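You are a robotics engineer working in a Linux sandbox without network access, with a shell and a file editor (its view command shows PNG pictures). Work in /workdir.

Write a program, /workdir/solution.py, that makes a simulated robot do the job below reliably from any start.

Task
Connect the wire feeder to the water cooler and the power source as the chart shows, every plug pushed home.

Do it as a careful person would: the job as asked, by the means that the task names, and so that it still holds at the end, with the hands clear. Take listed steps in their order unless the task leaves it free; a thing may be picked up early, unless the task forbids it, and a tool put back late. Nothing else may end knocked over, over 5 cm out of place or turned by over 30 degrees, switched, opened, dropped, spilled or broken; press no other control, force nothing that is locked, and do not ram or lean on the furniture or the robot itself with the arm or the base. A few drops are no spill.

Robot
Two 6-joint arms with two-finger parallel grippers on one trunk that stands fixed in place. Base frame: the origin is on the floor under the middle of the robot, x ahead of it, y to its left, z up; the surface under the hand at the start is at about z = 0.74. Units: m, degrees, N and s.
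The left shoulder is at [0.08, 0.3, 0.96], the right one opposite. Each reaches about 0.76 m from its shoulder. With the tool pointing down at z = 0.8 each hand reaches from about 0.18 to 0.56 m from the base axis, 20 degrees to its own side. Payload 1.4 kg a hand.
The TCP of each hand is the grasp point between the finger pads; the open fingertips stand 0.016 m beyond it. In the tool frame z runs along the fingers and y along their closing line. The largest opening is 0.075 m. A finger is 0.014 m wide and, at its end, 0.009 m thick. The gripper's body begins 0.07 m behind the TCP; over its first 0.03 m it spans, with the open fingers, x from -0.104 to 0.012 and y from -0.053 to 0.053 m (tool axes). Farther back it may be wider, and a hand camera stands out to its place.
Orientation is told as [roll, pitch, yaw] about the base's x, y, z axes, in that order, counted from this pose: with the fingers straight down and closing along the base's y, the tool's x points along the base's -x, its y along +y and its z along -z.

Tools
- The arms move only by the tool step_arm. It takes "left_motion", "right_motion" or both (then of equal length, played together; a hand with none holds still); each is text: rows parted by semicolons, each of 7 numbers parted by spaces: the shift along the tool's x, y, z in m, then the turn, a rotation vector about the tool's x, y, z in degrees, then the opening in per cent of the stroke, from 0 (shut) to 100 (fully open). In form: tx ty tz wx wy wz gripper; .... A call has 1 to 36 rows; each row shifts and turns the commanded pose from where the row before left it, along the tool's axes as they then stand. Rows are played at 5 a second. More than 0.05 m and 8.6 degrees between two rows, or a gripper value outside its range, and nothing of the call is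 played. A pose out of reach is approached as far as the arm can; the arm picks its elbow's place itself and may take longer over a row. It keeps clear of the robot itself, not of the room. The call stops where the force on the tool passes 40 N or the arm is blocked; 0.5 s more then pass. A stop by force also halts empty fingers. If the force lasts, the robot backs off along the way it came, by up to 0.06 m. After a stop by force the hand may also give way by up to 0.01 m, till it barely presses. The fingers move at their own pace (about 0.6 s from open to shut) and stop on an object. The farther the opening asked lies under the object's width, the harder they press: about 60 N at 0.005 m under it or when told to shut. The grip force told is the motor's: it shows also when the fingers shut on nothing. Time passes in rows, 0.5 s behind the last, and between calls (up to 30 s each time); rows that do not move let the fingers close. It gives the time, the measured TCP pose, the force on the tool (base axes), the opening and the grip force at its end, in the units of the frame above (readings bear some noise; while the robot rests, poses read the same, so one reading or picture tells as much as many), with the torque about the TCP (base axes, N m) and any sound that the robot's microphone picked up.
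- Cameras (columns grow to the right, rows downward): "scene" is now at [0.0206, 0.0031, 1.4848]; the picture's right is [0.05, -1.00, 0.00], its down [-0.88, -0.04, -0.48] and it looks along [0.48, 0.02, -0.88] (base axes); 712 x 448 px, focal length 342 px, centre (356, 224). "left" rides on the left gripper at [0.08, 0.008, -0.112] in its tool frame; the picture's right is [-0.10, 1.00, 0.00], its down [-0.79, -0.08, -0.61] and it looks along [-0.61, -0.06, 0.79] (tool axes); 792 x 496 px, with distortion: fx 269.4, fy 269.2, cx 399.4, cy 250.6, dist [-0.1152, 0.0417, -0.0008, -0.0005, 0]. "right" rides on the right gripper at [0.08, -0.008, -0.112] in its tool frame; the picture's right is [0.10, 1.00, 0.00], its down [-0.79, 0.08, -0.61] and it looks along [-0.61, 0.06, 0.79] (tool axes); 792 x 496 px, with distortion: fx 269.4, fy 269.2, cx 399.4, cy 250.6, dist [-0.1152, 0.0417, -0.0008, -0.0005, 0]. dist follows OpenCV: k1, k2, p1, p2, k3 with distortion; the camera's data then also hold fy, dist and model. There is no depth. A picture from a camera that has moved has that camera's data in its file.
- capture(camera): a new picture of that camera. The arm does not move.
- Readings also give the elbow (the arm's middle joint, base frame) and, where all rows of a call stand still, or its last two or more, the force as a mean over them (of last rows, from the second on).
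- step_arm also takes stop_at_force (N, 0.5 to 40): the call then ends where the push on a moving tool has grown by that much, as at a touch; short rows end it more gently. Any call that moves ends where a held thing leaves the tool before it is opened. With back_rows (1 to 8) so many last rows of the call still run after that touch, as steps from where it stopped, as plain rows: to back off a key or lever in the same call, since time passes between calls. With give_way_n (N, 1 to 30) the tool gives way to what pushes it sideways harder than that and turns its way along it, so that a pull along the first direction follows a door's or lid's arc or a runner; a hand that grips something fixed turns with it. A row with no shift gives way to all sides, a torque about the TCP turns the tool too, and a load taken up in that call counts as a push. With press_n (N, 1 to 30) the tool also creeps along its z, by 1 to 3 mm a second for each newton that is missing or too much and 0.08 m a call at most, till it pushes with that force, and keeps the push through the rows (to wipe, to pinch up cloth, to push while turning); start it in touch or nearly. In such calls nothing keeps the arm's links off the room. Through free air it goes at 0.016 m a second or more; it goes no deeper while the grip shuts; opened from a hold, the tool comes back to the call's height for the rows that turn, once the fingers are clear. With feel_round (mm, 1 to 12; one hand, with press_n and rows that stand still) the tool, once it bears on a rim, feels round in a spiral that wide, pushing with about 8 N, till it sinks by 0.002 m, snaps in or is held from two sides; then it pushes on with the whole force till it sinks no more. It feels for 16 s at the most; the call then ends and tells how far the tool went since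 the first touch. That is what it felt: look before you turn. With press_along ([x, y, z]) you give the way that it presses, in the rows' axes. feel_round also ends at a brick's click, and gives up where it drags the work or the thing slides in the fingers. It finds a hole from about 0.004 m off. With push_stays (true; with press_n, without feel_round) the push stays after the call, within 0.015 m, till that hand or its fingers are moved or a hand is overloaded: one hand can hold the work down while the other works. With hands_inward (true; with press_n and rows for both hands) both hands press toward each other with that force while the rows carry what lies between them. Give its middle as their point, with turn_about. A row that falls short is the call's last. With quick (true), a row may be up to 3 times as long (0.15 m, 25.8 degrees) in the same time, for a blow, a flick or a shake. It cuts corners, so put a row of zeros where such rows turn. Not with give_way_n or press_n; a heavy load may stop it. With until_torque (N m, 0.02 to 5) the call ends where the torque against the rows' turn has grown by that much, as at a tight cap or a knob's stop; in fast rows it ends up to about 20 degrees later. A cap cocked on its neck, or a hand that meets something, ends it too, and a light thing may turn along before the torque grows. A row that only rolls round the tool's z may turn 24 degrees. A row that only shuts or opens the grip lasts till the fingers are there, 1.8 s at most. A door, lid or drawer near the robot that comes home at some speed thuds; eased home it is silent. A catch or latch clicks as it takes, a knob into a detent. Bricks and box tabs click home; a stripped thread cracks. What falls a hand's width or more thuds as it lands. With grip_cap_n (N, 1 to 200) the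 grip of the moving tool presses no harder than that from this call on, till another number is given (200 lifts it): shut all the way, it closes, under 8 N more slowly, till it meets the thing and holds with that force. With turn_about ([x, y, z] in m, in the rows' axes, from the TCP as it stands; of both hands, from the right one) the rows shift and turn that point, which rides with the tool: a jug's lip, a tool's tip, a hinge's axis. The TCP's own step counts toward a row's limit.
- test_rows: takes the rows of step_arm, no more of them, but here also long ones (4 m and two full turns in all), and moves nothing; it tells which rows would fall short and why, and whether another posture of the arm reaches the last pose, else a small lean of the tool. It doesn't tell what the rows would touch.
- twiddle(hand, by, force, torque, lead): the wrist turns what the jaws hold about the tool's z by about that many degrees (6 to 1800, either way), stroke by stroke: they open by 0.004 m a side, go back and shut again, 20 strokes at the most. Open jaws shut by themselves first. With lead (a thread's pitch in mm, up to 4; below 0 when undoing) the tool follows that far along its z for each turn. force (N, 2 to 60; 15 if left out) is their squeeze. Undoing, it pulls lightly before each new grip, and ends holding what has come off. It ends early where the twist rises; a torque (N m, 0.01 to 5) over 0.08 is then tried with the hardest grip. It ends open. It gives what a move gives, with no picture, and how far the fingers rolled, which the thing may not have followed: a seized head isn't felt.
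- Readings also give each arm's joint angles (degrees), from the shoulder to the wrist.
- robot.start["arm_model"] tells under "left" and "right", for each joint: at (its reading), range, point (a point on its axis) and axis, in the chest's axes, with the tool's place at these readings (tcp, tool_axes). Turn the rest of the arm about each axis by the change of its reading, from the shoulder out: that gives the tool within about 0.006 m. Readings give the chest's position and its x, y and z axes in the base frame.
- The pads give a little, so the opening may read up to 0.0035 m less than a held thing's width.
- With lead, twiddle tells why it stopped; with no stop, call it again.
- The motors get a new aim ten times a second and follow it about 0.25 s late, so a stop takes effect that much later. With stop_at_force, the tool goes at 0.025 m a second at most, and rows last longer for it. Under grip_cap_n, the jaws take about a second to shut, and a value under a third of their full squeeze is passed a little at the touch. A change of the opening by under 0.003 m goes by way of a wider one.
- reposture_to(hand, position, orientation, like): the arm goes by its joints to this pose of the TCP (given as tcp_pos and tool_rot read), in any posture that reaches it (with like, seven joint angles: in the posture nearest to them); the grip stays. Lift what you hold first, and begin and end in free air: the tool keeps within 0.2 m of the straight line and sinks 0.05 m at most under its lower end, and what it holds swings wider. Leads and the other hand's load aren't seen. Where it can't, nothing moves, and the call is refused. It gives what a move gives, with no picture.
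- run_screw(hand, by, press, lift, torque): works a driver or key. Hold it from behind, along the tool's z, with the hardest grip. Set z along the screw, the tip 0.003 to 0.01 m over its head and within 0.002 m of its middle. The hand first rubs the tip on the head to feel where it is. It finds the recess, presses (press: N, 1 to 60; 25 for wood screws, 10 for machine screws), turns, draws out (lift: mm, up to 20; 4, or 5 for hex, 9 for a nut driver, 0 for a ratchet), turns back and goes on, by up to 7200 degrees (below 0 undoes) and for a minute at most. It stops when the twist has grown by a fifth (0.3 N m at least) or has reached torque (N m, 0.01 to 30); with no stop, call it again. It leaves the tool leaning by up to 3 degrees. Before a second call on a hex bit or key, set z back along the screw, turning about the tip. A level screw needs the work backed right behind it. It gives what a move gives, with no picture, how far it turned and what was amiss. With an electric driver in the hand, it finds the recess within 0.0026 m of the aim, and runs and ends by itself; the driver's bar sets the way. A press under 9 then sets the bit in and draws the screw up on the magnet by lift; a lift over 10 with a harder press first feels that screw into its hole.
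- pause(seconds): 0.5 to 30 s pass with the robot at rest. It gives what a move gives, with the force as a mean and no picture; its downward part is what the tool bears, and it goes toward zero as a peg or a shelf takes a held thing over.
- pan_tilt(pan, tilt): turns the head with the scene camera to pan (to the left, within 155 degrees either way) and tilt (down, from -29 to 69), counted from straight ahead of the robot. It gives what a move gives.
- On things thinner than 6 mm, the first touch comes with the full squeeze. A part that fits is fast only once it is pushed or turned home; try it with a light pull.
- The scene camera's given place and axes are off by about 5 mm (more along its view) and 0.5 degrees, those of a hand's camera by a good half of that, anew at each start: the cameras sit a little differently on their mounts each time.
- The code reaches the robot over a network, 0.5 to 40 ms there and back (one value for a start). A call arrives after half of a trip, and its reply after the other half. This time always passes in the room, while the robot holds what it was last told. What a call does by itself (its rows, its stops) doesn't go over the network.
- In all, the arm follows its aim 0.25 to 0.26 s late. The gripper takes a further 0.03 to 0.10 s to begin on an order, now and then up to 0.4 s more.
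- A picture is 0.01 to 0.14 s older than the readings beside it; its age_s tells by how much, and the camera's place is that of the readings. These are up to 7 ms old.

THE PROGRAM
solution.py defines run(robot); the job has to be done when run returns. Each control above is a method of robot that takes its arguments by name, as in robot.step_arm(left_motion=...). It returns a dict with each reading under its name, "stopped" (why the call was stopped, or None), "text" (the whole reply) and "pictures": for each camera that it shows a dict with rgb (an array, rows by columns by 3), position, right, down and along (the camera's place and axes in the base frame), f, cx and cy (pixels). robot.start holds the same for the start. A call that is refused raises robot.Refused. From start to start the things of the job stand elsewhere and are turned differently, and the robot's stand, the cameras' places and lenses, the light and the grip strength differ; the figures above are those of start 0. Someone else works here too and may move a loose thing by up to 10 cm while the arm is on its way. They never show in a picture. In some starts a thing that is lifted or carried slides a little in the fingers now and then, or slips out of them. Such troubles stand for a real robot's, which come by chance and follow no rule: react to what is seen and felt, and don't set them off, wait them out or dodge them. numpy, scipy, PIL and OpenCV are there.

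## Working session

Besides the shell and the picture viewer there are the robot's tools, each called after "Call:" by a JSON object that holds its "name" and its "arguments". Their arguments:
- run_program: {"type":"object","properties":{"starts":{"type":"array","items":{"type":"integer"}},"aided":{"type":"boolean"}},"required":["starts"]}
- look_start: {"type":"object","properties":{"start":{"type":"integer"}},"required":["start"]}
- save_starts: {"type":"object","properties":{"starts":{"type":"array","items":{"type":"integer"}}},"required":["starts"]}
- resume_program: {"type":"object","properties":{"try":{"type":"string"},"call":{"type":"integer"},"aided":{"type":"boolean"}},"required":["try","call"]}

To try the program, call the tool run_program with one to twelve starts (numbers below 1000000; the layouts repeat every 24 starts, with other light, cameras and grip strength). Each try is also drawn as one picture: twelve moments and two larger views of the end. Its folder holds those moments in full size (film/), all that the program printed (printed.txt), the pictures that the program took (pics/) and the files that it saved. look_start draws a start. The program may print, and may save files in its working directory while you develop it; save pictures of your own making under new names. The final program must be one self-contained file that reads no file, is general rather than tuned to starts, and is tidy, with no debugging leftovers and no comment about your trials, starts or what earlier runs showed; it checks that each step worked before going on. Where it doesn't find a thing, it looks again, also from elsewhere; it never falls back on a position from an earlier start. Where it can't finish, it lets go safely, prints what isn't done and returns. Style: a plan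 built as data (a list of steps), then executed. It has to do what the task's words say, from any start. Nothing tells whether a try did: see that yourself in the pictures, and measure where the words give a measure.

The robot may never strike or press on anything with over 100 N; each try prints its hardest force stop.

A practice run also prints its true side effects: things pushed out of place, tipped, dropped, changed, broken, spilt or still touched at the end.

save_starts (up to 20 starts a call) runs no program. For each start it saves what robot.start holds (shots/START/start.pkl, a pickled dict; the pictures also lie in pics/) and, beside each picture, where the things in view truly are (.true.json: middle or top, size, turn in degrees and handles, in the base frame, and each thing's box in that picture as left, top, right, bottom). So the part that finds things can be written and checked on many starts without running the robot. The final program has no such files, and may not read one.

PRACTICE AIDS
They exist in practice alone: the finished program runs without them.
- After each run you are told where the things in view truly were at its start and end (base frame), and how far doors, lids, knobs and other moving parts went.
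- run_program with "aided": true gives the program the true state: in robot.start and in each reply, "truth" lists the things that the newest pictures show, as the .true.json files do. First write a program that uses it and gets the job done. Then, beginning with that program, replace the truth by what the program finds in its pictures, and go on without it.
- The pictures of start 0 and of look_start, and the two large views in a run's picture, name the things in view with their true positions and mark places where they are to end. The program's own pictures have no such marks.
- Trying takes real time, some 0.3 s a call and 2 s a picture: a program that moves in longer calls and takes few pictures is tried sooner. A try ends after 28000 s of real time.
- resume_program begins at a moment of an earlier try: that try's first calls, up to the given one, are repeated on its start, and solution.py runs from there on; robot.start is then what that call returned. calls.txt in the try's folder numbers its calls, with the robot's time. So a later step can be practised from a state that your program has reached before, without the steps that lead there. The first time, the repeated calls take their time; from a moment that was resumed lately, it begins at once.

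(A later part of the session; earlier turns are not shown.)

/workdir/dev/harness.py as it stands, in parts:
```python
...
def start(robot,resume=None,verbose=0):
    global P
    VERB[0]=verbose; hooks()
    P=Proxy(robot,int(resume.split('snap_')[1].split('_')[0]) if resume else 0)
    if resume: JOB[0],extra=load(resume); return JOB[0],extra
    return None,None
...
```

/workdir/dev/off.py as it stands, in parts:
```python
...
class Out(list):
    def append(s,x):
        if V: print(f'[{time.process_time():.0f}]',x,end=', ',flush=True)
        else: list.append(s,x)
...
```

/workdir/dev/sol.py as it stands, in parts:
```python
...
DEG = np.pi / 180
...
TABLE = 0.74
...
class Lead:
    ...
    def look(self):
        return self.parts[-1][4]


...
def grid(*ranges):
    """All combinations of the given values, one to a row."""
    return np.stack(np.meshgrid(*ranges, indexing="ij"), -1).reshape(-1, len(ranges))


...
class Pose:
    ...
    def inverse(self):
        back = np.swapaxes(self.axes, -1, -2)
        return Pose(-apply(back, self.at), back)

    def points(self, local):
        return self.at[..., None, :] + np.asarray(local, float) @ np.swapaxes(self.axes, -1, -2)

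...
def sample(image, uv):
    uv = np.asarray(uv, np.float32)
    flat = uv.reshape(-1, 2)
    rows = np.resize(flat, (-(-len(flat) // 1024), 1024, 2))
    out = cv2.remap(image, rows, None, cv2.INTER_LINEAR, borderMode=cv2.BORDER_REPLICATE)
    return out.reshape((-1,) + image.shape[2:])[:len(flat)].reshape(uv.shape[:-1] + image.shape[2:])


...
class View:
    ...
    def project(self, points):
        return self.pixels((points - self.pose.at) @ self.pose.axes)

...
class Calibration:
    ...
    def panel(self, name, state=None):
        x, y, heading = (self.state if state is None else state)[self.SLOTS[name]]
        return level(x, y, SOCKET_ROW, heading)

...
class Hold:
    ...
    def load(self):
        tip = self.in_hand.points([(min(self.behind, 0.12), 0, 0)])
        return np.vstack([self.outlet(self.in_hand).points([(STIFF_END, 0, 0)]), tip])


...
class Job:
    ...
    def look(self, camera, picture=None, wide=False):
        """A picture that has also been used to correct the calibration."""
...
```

```bash
cd /workdir; cat dev/mont.py; cat src/p4*.py
```

```text
import sys,pickle; sys.path.insert(0,'/workdir/dev')
from sol import *
tiles=[]
for n in map(int,sys.argv[1:]):
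    class R: pass
    r=R(); r.start=pickle.load(open(f'/workdir/shots/{n}/start.pkl','rb')); job=Job(r); C=job.calibration; v=job.view('scene',r.start['pictures']['scene']); C.find_machines(v)
    F=C.panel('feeder'); s=0.0018
    yy,xx=np.meshgrid(np.arange(0.6,-0.6,-s),np.arange(0.02,-0.34,-s))
    p=F.points(np.stack([xx,yy,0*xx],-1).reshape(-1,3)).reshape(xx.shape+(3,)); p[...,2]=TABLE+0.006
    uv,_=v.project(p); im=cv2.remap(v.rgb,uv.astype(np.float32),None,cv2.INTER_CUBIC).clip(0,255).astype(np.uint8)
    cv2.putText(im,str(n),(5,25),0,0.8,(255,255,0),2); tiles.append(im)
while len(tiles)%2: tiles.append(0*tiles[0])
cv2.imwrite('/workdir/dev/g.png',np.vstack([np.hstack(tiles[i:i+2]) for i in range(0,len(tiles),2)])[...,::-1])
# ------------------------------------------------------------------------------ plugs and cables

SPINE_STEP = 0.012
PLUG_MATCH = 0.25


def parts_met(lead, plugs, origin, rays):
    """For each plug pose (at its tip, x ahead) and each ray, the part that it meets first, or -1."""
    start = apply(np.swapaxes(plugs.axes, -1, -2), origin - plugs.at).astype(np.float32)
    ox, oy, oz = start.T[..., None]
    dx, dy, dz = np.moveaxis((np.swapaxes(plugs.axes, -1, -2) @ rays.T).astype(np.float32), 1, 0)
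    square = dy * dy + dz * dz
    closest = -(oy * dy + oz * dz) / square
    miss = (oy * dz - oz * dy) ** 2 / square
    nearest, met = np.full(dx.shape, np.inf, np.float32), np.full(dx.shape, -1)
    for index, (front, back, first, last, _) in enumerate(lead.parts):
        half = np.sqrt(np.maximum((((first + last) / 2 * MM) ** 2 - miss) / square, 0))
        a, b = (-front * MM - ox) / dx, (-back * MM - ox) / dx
        enter = np.maximum(closest - half, np.minimum(a, b))
        hit = (enter < np.minimum(closest + half, np.maximum(a, b))) & (enter < nearest)
        nearest, met = np.where(hit, enter, nearest), np.where(hit, index, met)
    return met


def fit_plug(view, evidence, lead, pose_at, spread, firmness=0.0):
    """Fits a plug's shape, posed by pose_at(x), to the picture. Returns its pose and a match from -1 to 1."""
    guess = pose_at(np.zeros((1, len(spread))))[0]
    room = lead.radius + 2 * spread[1] + 0.002
    uv, _ = view.project(guess.points(grid((-lead.length - 0.016, 0.008), (-room, room), (-room, room))))
    near = np.zeros(view.robot.shape, np.uint8)
    fill_hull(near, uv)
    rows, columns = np.nonzero(near)
    if len(rows) < 20:
        return guess, 0.0
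    pick = RANDOM.integers(len(rows), size=2500)
    uv = np.column_stack([columns[pick], rows[pick]]) + RANDOM.uniform(-0.5, 0.5, (len(pick), 2))
    rays = view.rays_at(uv)
    gains = np.array([sample(evidence[part[4]], uv) for part in lead.parts] + [np.zeros(len(uv))])
    area = max(1, (parts_met(lead, guess[None], view.pose.at, rays) >= 0).sum())

    def match(x):
        met = parts_met(lead, pose_at(x), view.pose.at, rays)
        return 2 * gains[met, np.arange(len(uv))].sum(1) / area

    best, _ = climb(lambda x: match(x) - firmness * np.square(x / spread).sum(1), np.zeros(len(spread)), spread,
                    rounds=8, keep=5, brood=14)
    return pose_at(best[None])[0], float(match(best[None])[0])


def plug_probes(lead):
    """(behind the tip, to the side, toward the camera, weight) of test points on and round a plug, by look."""
    probes = {part[4]: [] for part in lead.parts}
    for front, back, first, last, look in lead.parts:
        radius, body = (first + last) / 2 * MM, first * MM > 0.9 * lead.radius and look == lead.look
        for behind in np.linspace(front + 3, back - 3, 4 if body else 2) * MM:
            probes[look].append((behind, 0, radius, 1 if body else 1.5))
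            for way in (-1, 1):
                if body:
                    probes[look].append((behind, way * 0.65 * radius, 0.75 * radius, 1))
                    probes[look].append((behind, way * (radius + 0.004), 0, -0.5))
                elif look == lead.look or front == 0:
                    probes[lead.look].append((behind, way * (radius + 0.005), 0, -0.5))
    probes[lead.look].append((-0.006, 0, 0, -1))
    return {look: np.array(points) for look, points in probes.items()}


@dataclass
class Sighting:
    """One end of a lead: poses along it from the plug's tip backward, and which of them were seen."""
    plug: Pose
    match: float
    spine: Pose
    behind: np.ndarray
    shown: np.ndarray
    bench: "Bench" = field(repr=False)

    @property
    def credit(self):
        """The match, less something where no cable shows right behind the plug."""
        return self.match - 0.3 * (1 - self.shown[self.behind > 0.085][:8].mean())

    @property
    def course(self):
        """Points close together from the plug's tip to where the cable no longer shows."""
        corners = np.vstack([self.plug.at, self.spine.at[:np.argmax(np.cumsum(self.shown - 0.4)) + 1]])
        return outline(corners, 0.003)[:, 0]


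class Bench:
    """What one picture shows of the bench top."""

    def __init__(self, view, calibration, seated=()):
        self.view = view
        rays = view.rays(2)
        reach = (TABLE + 0.015 - view.pose.at[2]) / np.minimum(rays[..., 2], -1e-3)
        cooler = calibration.panel("cooler")
        zones = Box(cooler, (-0.40, -0.98, -0.1), (-0.02, WALL, 0.1)), Box(cooler, (-0.1, -0.76, -0.1), (0.16, WALL, 0.1))
        hidden = np.all([zone.distance(view.pose.at + rays * reach[..., None]) > 0 for zone in zones], 0)
        for box in calibration.boxes(seated):
            hidden |= box.hit_by(view.pose.at, rays) < reach
        self.hidden = (view.enlarged(hidden) | view.robot) > 0
        self.evidence = view.evidence(self.hidden, 0.5)

    def shows(self, look, points):
        """From -1 to 1: whether these points have that look; 0 where they cannot be seen."""
        uv, inside = self.view.project(points)
        return 2 * sample(self.evidence[look], uv) * inside

    def spill(self, look, points):
        """From 0 to 1: whether that look, or one like it, goes on at these points beside a lead."""
        return sample(self.view.looks["neutral" if look in ("dark", "light") else look], self.view.project(points)[0])

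    def spots(self, look, height, radius, count):
        """Places on the bench, the thickest patches of that look first."""
        rows, columns = np.nonzero(self.evidence[look] > 0.1)
        if len(rows) == 0:
            return np.zeros((0, 3))
        pick = RANDOM.permutation(len(rows))[:20000]
        rays = self.view.rays_at(np.column_stack([columns[pick], rows[pick]]))
        points = self.view.pose.at + rays * ((height - self.view.pose.at[2]) / np.minimum(rays[:, 2:], -1e-3))
        points = points[np.unique(np.rint(points / 0.005), axis=0, return_index=True)[1]]
        ring = spin(2, np.arange(8) * np.pi / 4)[..., 0]
        inner, outer = (self.shows(look, points[:, None] + k * radius * ring).mean(1) for k in (0.7, 3))
        return points[np.argsort(0.6 * outer - inner)[:count]]

    def plugs(self, lead):
        """The plugs of this lead that lie in view, as (pose, match), the best first."""
        height, probes = TABLE + lead.radius, plug_probes(lead)
        middle = np.array([-next(part[0] + part[1] for part in lead.parts if part[4] == lead.look) / 2 * MM, 0, 0])

        def pose_at(x):
            return level(x[:, 0], x[:, 1], height, x[:, 2]) @ Pose(-middle, np.eye(3))

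        def score(x):
            plugs = pose_at(x)
            aside = unit(np.cross(plugs.ahead, self.view.pose.at - plugs.at))
            frames = Pose(plugs.at, np.stack([-plugs.ahead, aside, np.cross(aside, plugs.ahead)], -1))
            return sum(self.shows(look, frames.points(at[:, :3])) @ at[:, 3] for look, at in probes.items())

        spots = self.spots(lead.look, height, lead.radius, 300)
        starts = np.array([(x, y, heading) for x, y, _ in spots for heading in np.arange(20) * np.pi / 10])
        marks = score(starts) if len(starts) else np.zeros(0)
        found = []
        while len(found) < 3 and (marks > 0).any():
            close = np.linalg.norm(starts[:, :2] - starts[np.argmax(marks), :2], axis=1) < 0.03
            x, _ = climb(score, starts[close], [0.003, 0.003, 6 * DEG], rounds=5)
            marks[close | (np.linalg.norm(starts[:, :2] - x[:2], axis=1) < 0.03)] = -1
            plug, match = fit_plug(self.view, self.evidence, lead, lambda d: pose_at(x + d),
                                   np.array([0.002, 0.002, 3 * DEG]), 0.001)
            flanks = grid(-lead.length * np.array([0.1, 0.4, 0.7, 1]), np.array([-1, 1]) * (lead.radius + 0.01), [0])
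            found.append((plug, match - self.spill(lead.look, plug.points(flanks)).mean()))
        found.sort(key=lambda plug: -plug[1])
        middles = [plug.points([middle])[0] for plug, _ in found]
        return [found[i] for i in range(len(found))
                if all(np.linalg.norm(middles[i] - better) > 0.035 for better in middles[:i])]

    def trace(self, lead, start, length):
        """Follows a cable along the x of the start pose. Returns poses along it and how well each shows."""
        height, side = TABLE + lead.cable_radius, lead.cable_radius + 0.007
        paths = np.array([[[start.at[0], start.at[1], start.heading, 0, 0]]])
        marks = np.zeros(1)
        bends = np.arange(-4, 5) * 5 * DEG
        for _ in range(round(length / SPINE_STEP)):
            parent, bend = np.repeat(np.arange(len(paths)), len(bends)), np.tile(bends, len(paths))
            x, y, heading, last_bend, _ = paths[parent, -1].T
            heading = heading + bend
            step = level(x + SPINE_STEP * np.cos(heading), y + SPINE_STEP * np.sin(heading), height, heading)
            shown = self.shows(lead.look, step.points([(-0.006, 0, 0), (0, 0.002, 0), (0, -0.002, 0)])).mean(1)
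            spill = self.spill(lead.look, step.points([(0, side, 0), (0, -side, 0)])).max(1)
            shown = np.where(shown > 0, shown * (1 - 0.9 * spill), np.maximum(shown, -0.5))
            marks = marks[parent] + shown - 2 * bend ** 2 - 2 * (bend - last_bend) ** 2
            paths = np.concatenate([paths[parent], np.column_stack([step.at[:, :2], heading, bend, shown])[:, None]], 1)
            order = np.argsort(-marks)
            cells = np.rint(paths[order, -1, :3] / [0.003, 0.003, 8 * DEG])
            keep = order[np.sort(np.unique(cells, axis=0, return_index=True)[1])[:120]]
            paths, marks = paths[keep], marks[keep]
        x, y, heading, _, shown = paths[0, 1:].T
        return level(x, y, height, heading), shown

    def sighting(self, lead, plug, match):
        """A plug in view with the cable behind it."""
        rear = plug @ level(-lead.length, 0, 0, np.pi)
        cable, shown = self.trace(lead, rear, CABLE_LENGTH)
        on_plug = np.arange(lead.pin + 0.014, lead.length - 0.004, 0.008)
        spine = level(*np.vstack([plug.at - on_plug[:, None] * plug.ahead, cable.at]).T,
                      np.r_[np.full(len(on_plug), plug.heading), cable.heading + np.pi])
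        behind = np.r_[on_plug, lead.length + SPINE_STEP * np.arange(1, len(shown) + 1)]
        return Sighting(plug, match, spine, behind, np.r_[np.ones(len(on_plug)), shown] > 0.3, self)

    def ends(self, lead):
        """The sightings of this lead's plugs, the most credible first."""
        ends = [self.sighting(lead, plug, match) for plug, match in self.plugs(lead) if match > PLUG_MATCH]
        return sorted((end for end in ends if end.credit > PLUG_MATCH - 0.1), key=lambda end: -end.credit)

    def lies_on(self, upper, upper_course, lower, lower_course):
        """Whether one lead lies across another."""
        crossing = upper_course[distances(upper_course[:, :2], lower_course[:, :2]).min(1) < 0.004]
        return len(crossing) > 0 and (self.shows(upper.look, crossing) - self.shows(lower.look, crossing)).mean() > 0

    def lost_ends(self, lead):
        """Where a cable in view passes out of sight, each taken as an end with its plug just beyond."""
        spots = self.spots(lead.look, TABLE + lead.cable_radius, lead.cable_radius, 300)
        if len(spots) < 10:
            return []
        index, heading = grid(np.arange(len(spots)), np.arange(18) * np.pi / 18).T
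        seeds = level(*spots[index.astype(int)].T, heading)
        shown = self.shows(lead.look, seeds.points(grid(np.arange(-0.03, 0.031, 0.006), (-0.011, 0, 0.011), [0])))
        seed = seeds[np.argmax(shown.reshape(len(index), -1, 3).mean(1) @ [-0.5, 1, -0.5])]
        ends = []
        for way in (0, np.pi):
            cable, shown = self.trace(lead, seed @ level(0, 0, 0, way), CABLE_LENGTH)
            last = np.argmax(np.cumsum(shown - 0.15))
            end = self.sighting(lead, cable[last] @ level(lead.length + 0.01, 0, 0, 0), 0.0)
            end.shown &= end.behind > lead.length
            if end.shown.sum() > 6:
                ends.append(end)
        return ends

    def plug_near(self, lead, plug):
        """The plug that lies about where it is expected, and its match."""
        middle = level(lead.length / 2, 0, 0, 0)
        return fit_plug(self.view, self.evidence, lead, lambda x: plug @ middle.inverse() @ level(x[:, 0], x[:, 1], 0, x[:, 2]) @ middle,
                        np.array([0.006, 0.006, 4 * DEG]), 0.01)

    def cable_near(self, lead, pose):
        """The stretch of cable that lies nearest to where it is expected, and how well it shows."""
        along = np.linspace(-0.025, 0.025, 9)

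        def pose_at(x):
            return pose @ level(0, x[:, 0], 0, x[:, 1])

        def score(x):
            stretch = pose_at(x)
            on = self.shows(lead.look, stretch.points(grid(along, np.array([-0.7, 0, 0.7]) * lead.cable_radius, [0])))
            beside = self.spill(lead.look, stretch.points(grid(along, np.array([-2, 2]) * lead.cable_radius, [0])))
            return on.mean(1) - beside.mean(1) - 4 * np.abs(x[:, 0])

        x, shown = climb(score, grid(np.arange(-0.03, 0.031, 0.002), np.arange(-24, 25, 8) * DEG), [0.001, 3 * DEG], 4)
        return pose_at(x[None])[0], shown

    def clutter(self, lead, poses, places):
        """From 0 to 1: how much of other leads lies at these places (ahead, aside) about the poses."""
        points = poses.points(np.concatenate([places, np.zeros_like(places[..., :1])], -1))
        points[..., 2] = TABLE + 0.006
        looks = {other.look for other in LEADS.values()} - {lead.look}
        return np.minimum(3 * np.max([self.shows(look, points) for look in looks], 0).clip(0).mean(-1), 1)
```

```bash
cd /workdir; python3 dev/mont.py 0 3 4 5 6 10 11 12 15 16 22 20
```

```text
(no output)
```

View /workdir/dev/g.png

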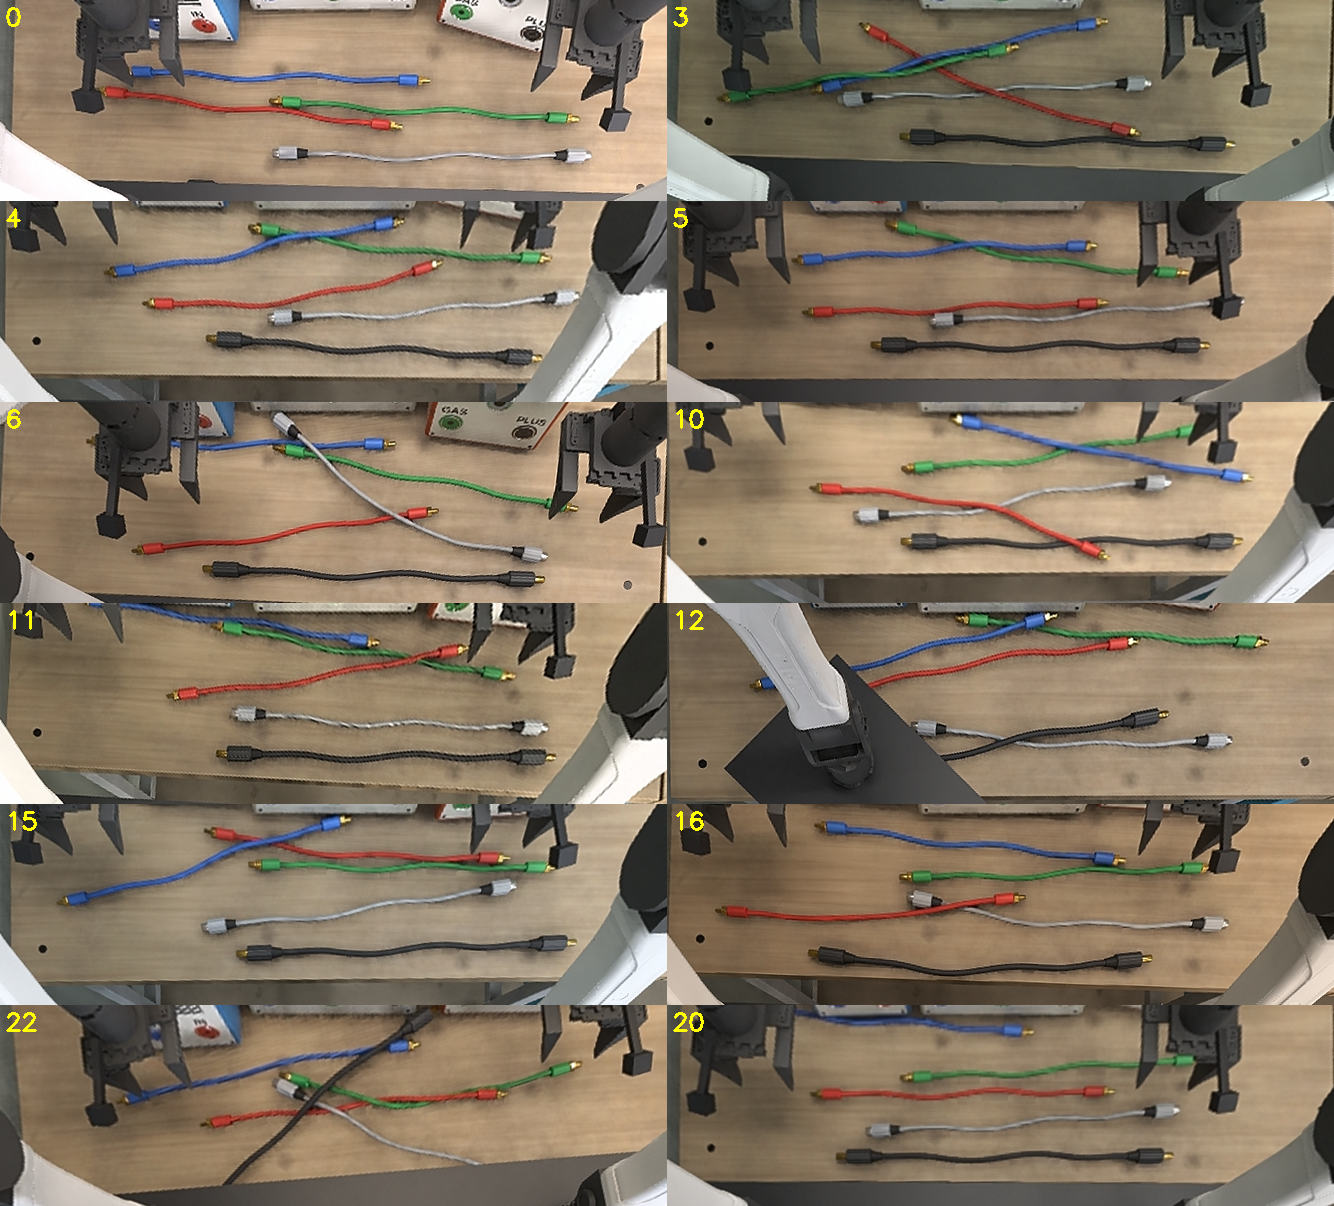

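```bash
cd /workdir; cat > dev/edge.py <<'E'
import sys,pickle; sys.path.insert(0,'/workdir/dev')
from sol import *
for n in range(24):
    class R: pass
    r=R(); r.start=pickle.load(open(f'/workdir/shots/{n}/start.pkl','rb')); job=Job(r); C=job.calibration; v=job.look('scene',r.start['pictures']['scene'])
    F=C.panel('cooler'); out=[]; xs=np.arange(0.2,0.42,0.002)
    for y in (0.2,0,-0.2,-0.4,-0.6):
        p=F.points(grid(-xs,y+np.arange(-0.02,0.021,0.01),[0])); p[:,2]=TABLE; uv,_=v.project(p)
        w=sample(v.looks['wood'],uv).reshape(len(xs),-1).mean(1); rb=sample(v.robot.astype(np.float32),uv).reshape(len(xs),-1).mean(1)
        k=np.argmax(np.cumsum(w-0.4)); out.append(f"{xs[k]*100:.1f}{'r' if rb[min(k+2,len(xs)-1)]>0.3 else ' '}")
    f=F.inverse()@C.panel('feeder'); p=F.inverse()@C.panel('power')
    print(n,*out,'| feeder',np.round(f.at[:2]*100,1),round(f.heading/DEG),'power',np.round(p.at[:2]*100,1),round(p.heading/DEG),'| cooler',np.round(F.at[:2],2),round(F.heading/DEG))
E
OMP_NUM_THREADS=1 timeout 500 python3 dev/edge.py
```

```text
0 24.4r 24.8  25.0r 24.8r 24.6r | feeder [  6.3 -25.2] 2 power [  2.1 -53. ] -15 | cooler [0.44 0.3 ] -1
1 30.2r 30.2r 30.0r 30.0r 30.0r | feeder [  1.9 -26.4] 1 power [  0.4 -54.3] 1 | cooler [0.49 0.24] -1
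2 29.2r 29.6r 30.2r 30.6r 31.0r | feeder [ -0.6 -24.7] -2 power [ -0.5 -54. ] -11 | cooler [0.48 0.13] 1
3 30.2r 30.2r 30.0  30.2r 30.2r | feeder [ -2.2 -26.2] 2 power [  3.  -52.6] -19 | cooler [0.49 0.26] 0
4 31.0  34.4  34.4  34.2  33.2  | feeder [  0.  -27.4] 1 power [ -0.2 -55.2] -11 | cooler [0.55 0.21] 0
5 30.0r 29.8r 29.4r 29.2r 29.0r | feeder [  0.8 -25.4] 1 power [  1.9 -51.7] -16 | cooler [0.48 0.19] -1
6 27.6r 28.6r 28.4r 28.4r 28.6r | feeder [  5.5 -26. ] 3 power [  1.1 -52.1] -5 | cooler [0.47 0.34] 0
7 27.0r 35.6  35.8r 34.6r 33.0r | feeder [ -0.2 -26. ] 1 power [  0.2 -54.3] 6 | cooler [0.56 0.3 ] -4
8 28.8  34.4  35.8  37.2  35.6  | feeder [ -3.3 -24.8] -3 power [ -0.5 -53.3] -10 | cooler [0.55 0.27] 3
9 30.0r 29.8  29.8r 29.8r 29.6r | feeder [  0.1 -26.2] 3 power [  1.6 -53.8] -13 | cooler [0.49 0.24] -1
10 30.8  35.2  35.2  35.2r 32.4  | feeder [ -1.8 -26.9] 0 power [  1.4 -54.8] -3 | cooler [0.54 0.2 ] 0
11 30.8  34.8r 34.8r 34.8r 32.2r | feeder [  0.3 -26.5] 3 power [ -0.3 -53. ] -3 | cooler [0.54 0.2 ] 0
12 23.2r 20.0r 33.0r 41.8  36.0  | feeder [ -1. -25.] -1 power [ -0.1 -52.9] -9 | cooler [0.28 0.53] 46
13 28.0r 33.4r 34.2r 35.0r 33.8  | feeder [  0.4 -24.9] -6 power [ -4.5 -52.5] -7 | cooler [0.52 0.28] 2
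14 25.8r 26.0r 26.0r 26.2r 26.2r | feeder [  0.1 -26. ] 1 power [  0.4 -54. ] 3 | cooler [0.45 0.29] 0
15 33.2  36.8r 36.2r 35.6r 32.6  | feeder [ -1.5 -26.1] 1 power [ -1.6 -53.9] 5 | cooler [0.55 0.19] -2
16 31.4  35.6  35.4  35.2  32.4  | feeder [ -1.  -25.7] 2 power [  0.6 -52.2] -1 | cooler [0.55 0.19] 0
17 28.4r 29.6r 30.6r 31.8r 33.0r | feeder [ -0.9 -24.6] -6 power [  1.9 -52.6] -19 | cooler [0.48 0.23] 3
18 30.2  30.2  30.0  30.0  30.0  | feeder [  0.1 -26.6] 0 power [ -0.9 -55.6] -6 | cooler [0.49 0.2 ] 0
19 24.2r 29.4r 29.4r 29.4r 29.4r | feeder [  3.5 -25.2] 1 power [  3.  -53.2] -1 | cooler [0.48 0.34] 0
20 29.4r 29.8r 30.2r 30.8r 31.4r | feeder [ -0.2 -24.6] -1 power [ -0.4 -51.5] -14 | cooler [0.48 0.18] 2
21 29.0  33.2  33.2  33.2  29.2  | feeder [  1.3 -24.8] -1 power [  3.  -52.3] 2 | cooler [0.52 0.19] 0
22 23.6r 24.8r 24.2r 23.4r 22.6r | feeder [  4.7 -25. ] -3 power [  3.4 -53.8] -2 | cooler [0.43 0.29] -2
23 30.6  35.4r 35.4r 35.2r 31.0r | feeder [  1.  -25.1] -4 power [  9.2 -60.2] -12 | cooler [0.54 0.15] 0
```

```bash
cd /workdir; python3 - <<'E'
import pickle,numpy as np
L=pickle.load(open('runs/024_start1/log.pkl','rb')); last=None
for n,name,kw,r in L:
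    if n>240 and name=='capture':
        c=[(t['centre'],t.get('tilt')) for t in r['truth'] if t['name']=='grey plug' and abs(t['centre'][1]+0.068)<0.02]
        if c and c!=last: print(n,kw['camera'],c); last=c
    if name!='capture' and n>268 and ('heard' in r['text'] or r['stopped']): print(n,[l for l in r['text'].split('\n') if l.startswith(('heard','stopped'))])
for n,name,kw,r in L:
    if 266<=n<=277 and name=='step_arm': print(n,r['left_tcp_pos'],r['left_tool_rot'],r['left_contact_force'],r['left_opening'])
print([t for t in L[-1][3]['truth'] if t['name']=='grey plug'])
E
```

```text
243 left [([0.442, -0.07, 0.866], 91)]
272 ['heard: snap']
278 right [([0.488, -0.069, 0.855], 90)]
300 ['heard: snap']
362 right [([0.482, -0.068, 0.852], 95)]
380 ['heard: snap']
401 ['heard: snap']
472 scene [([0.482, -0.068, 0.851], 97)]
476 ["stopped in row 9 (left hand): the force on the tool changed by as much as was asked; the commanded pose now lies on the row's line, as far along as the tool got"]
480 right [([0.482, -0.068, 0.852], 95)]
496 ['heard: snap']
502 left [([0.482, -0.067, 0.852], 95)]
530 ['heard: snap']
535 scene [([0.482, -0.067, 0.852], 96)]
266 [0.4648, -0.0605, 0.8581] [-1.1, -46.7, 2.4] [0.9, -1.3, -1.2] 0.0225
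267 [0.4675, -0.0594, 0.8562] [-0.7, -46.4, 2.0] [-3.6, 4.2, -0.3] 0.0225
268 [0.4721, -0.0604, 0.8561] [-1.6, -47.0, 3.1] [-1.9, -4.5, -0.5] 0.0225
269 [0.4745, -0.0602, 0.8552] [-1.0, -46.5, 2.5] [-9.3, 4.6, -1.9] 0.0225
270 [0.4752, -0.0598, 0.8551] [-0.8, -46.3, 2.2] [-11.3, 5.8, 1.6] 0.0225
271 [0.4779, -0.0592, 0.8556] [-1.0, -46.4, 2.4] [-13.9, 2.6, 0.5] 0.0225
272 [0.4831, -0.059, 0.8559] [-1.7, -46.8, 3.3] [-18.0, 6.4, -2.6] 0.0225
273 [0.4779, -0.0619, 0.8555] [-2.2, -46.6, 2.8] [3.1, -3.5, -1.0] 0.0225
274 [0.4774, -0.0606, 0.855] [-1.6, -46.5, 2.7] [0.6, 0.5, -1.2] 0.0376
275 [0.4595, -0.0616, 0.8893] [-1.7, -46.5, 2.1] [1.2, -1.7, -1.3] 0.0376
276 [0.3725, 0.3, 1.2077] [-0.2, -55.2, 0.7] [0.3, -0.5, 0.3] 0.0376
277 [0.3725, 0.3, 1.2077] [-0.2, -55.2, 0.7] [-0.6, -0.1, 0.0] 0.0376
[{'name': 'grey plug', 'centre': [0.482, -0.067, 0.852], 'size': [0.024, 0.024, 0.062], 'yaw': -66.0, 'tilt': 96, 'foot_top_z': [0.835, 0.869]}, {'name': 'grey plug', 'centre': [0.47, -0.291, 0.854], 'size': [0.024, 0.024, 0.062], 'yaw': -103.0, 'tilt': 93, 'foot_top_z': [0.837, 0.87]}]
```

```bash
cd /workdir; ls; wc -l src/*.py; ls dev; ls tries | tail -20; free -m
```

```text
dev
old
pics
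runs
shots
solution.py
src
start0
   306 src/p1_model.py
   189 src/p2_view.py
   235 src/p3_calib.py
   248 src/p4_leads.py
   263 src/p5_motion.py
   335 src/p6_holds.py
   580 src/p7_job.py
  2156 total
__pycache__
a.txt
b.txt
ba0.pkl
ba0.py
build.py
c.txt
c1.py
c2.py
c2h.txt
c2s.txt
c3.py
c4.py
cam.py
chart.png
d.txt
d1.py
dbg.py
e1.py
e10.py
e1_013.pkl
e2.pkl
e2.py
e3.py
e3_014_start1.pkl
e3_014_start2.pkl
e3_014_start3.pkl
e3_014_start4.pkl
e4.py
e5.py
e6.py
e7.py
e8.py
e9.py
ed.py
edge.py
en.py
f.sh
f0.py
f1.py
f2.py
f3.py
f4.py
fixes1.pkl
g.png
g1.png
g2.png
grid.py
grid0.png
grid1.png
grid2.png
grid3.png
harness.py
hv.py
ih.py
ih2.py
jl.py
kin.py
last.py
lay.py
mean_left.png
mean_right.png
mont.py
mount.pkl
off.py
path.py
pl.py
pu.py
reach.py
rid.py
rl.py
sm.py
sol.py
st.py
stub.py
t1.py
t2.py
t3.py
t4.py
t5.py
tl.py
tr.py
trk.py
tw.py
views.pkl
w1.py
w2.py
x1.py
x2.py
x2v.py
x3.py
x4.py
xl.py
zoom.py
               total        used        free      shared  buff/cache   available
Mem:            3987         228        3835          13          92        3758
Swap:              0           0           0ls: cannot access 'tries': No such file or directory
```

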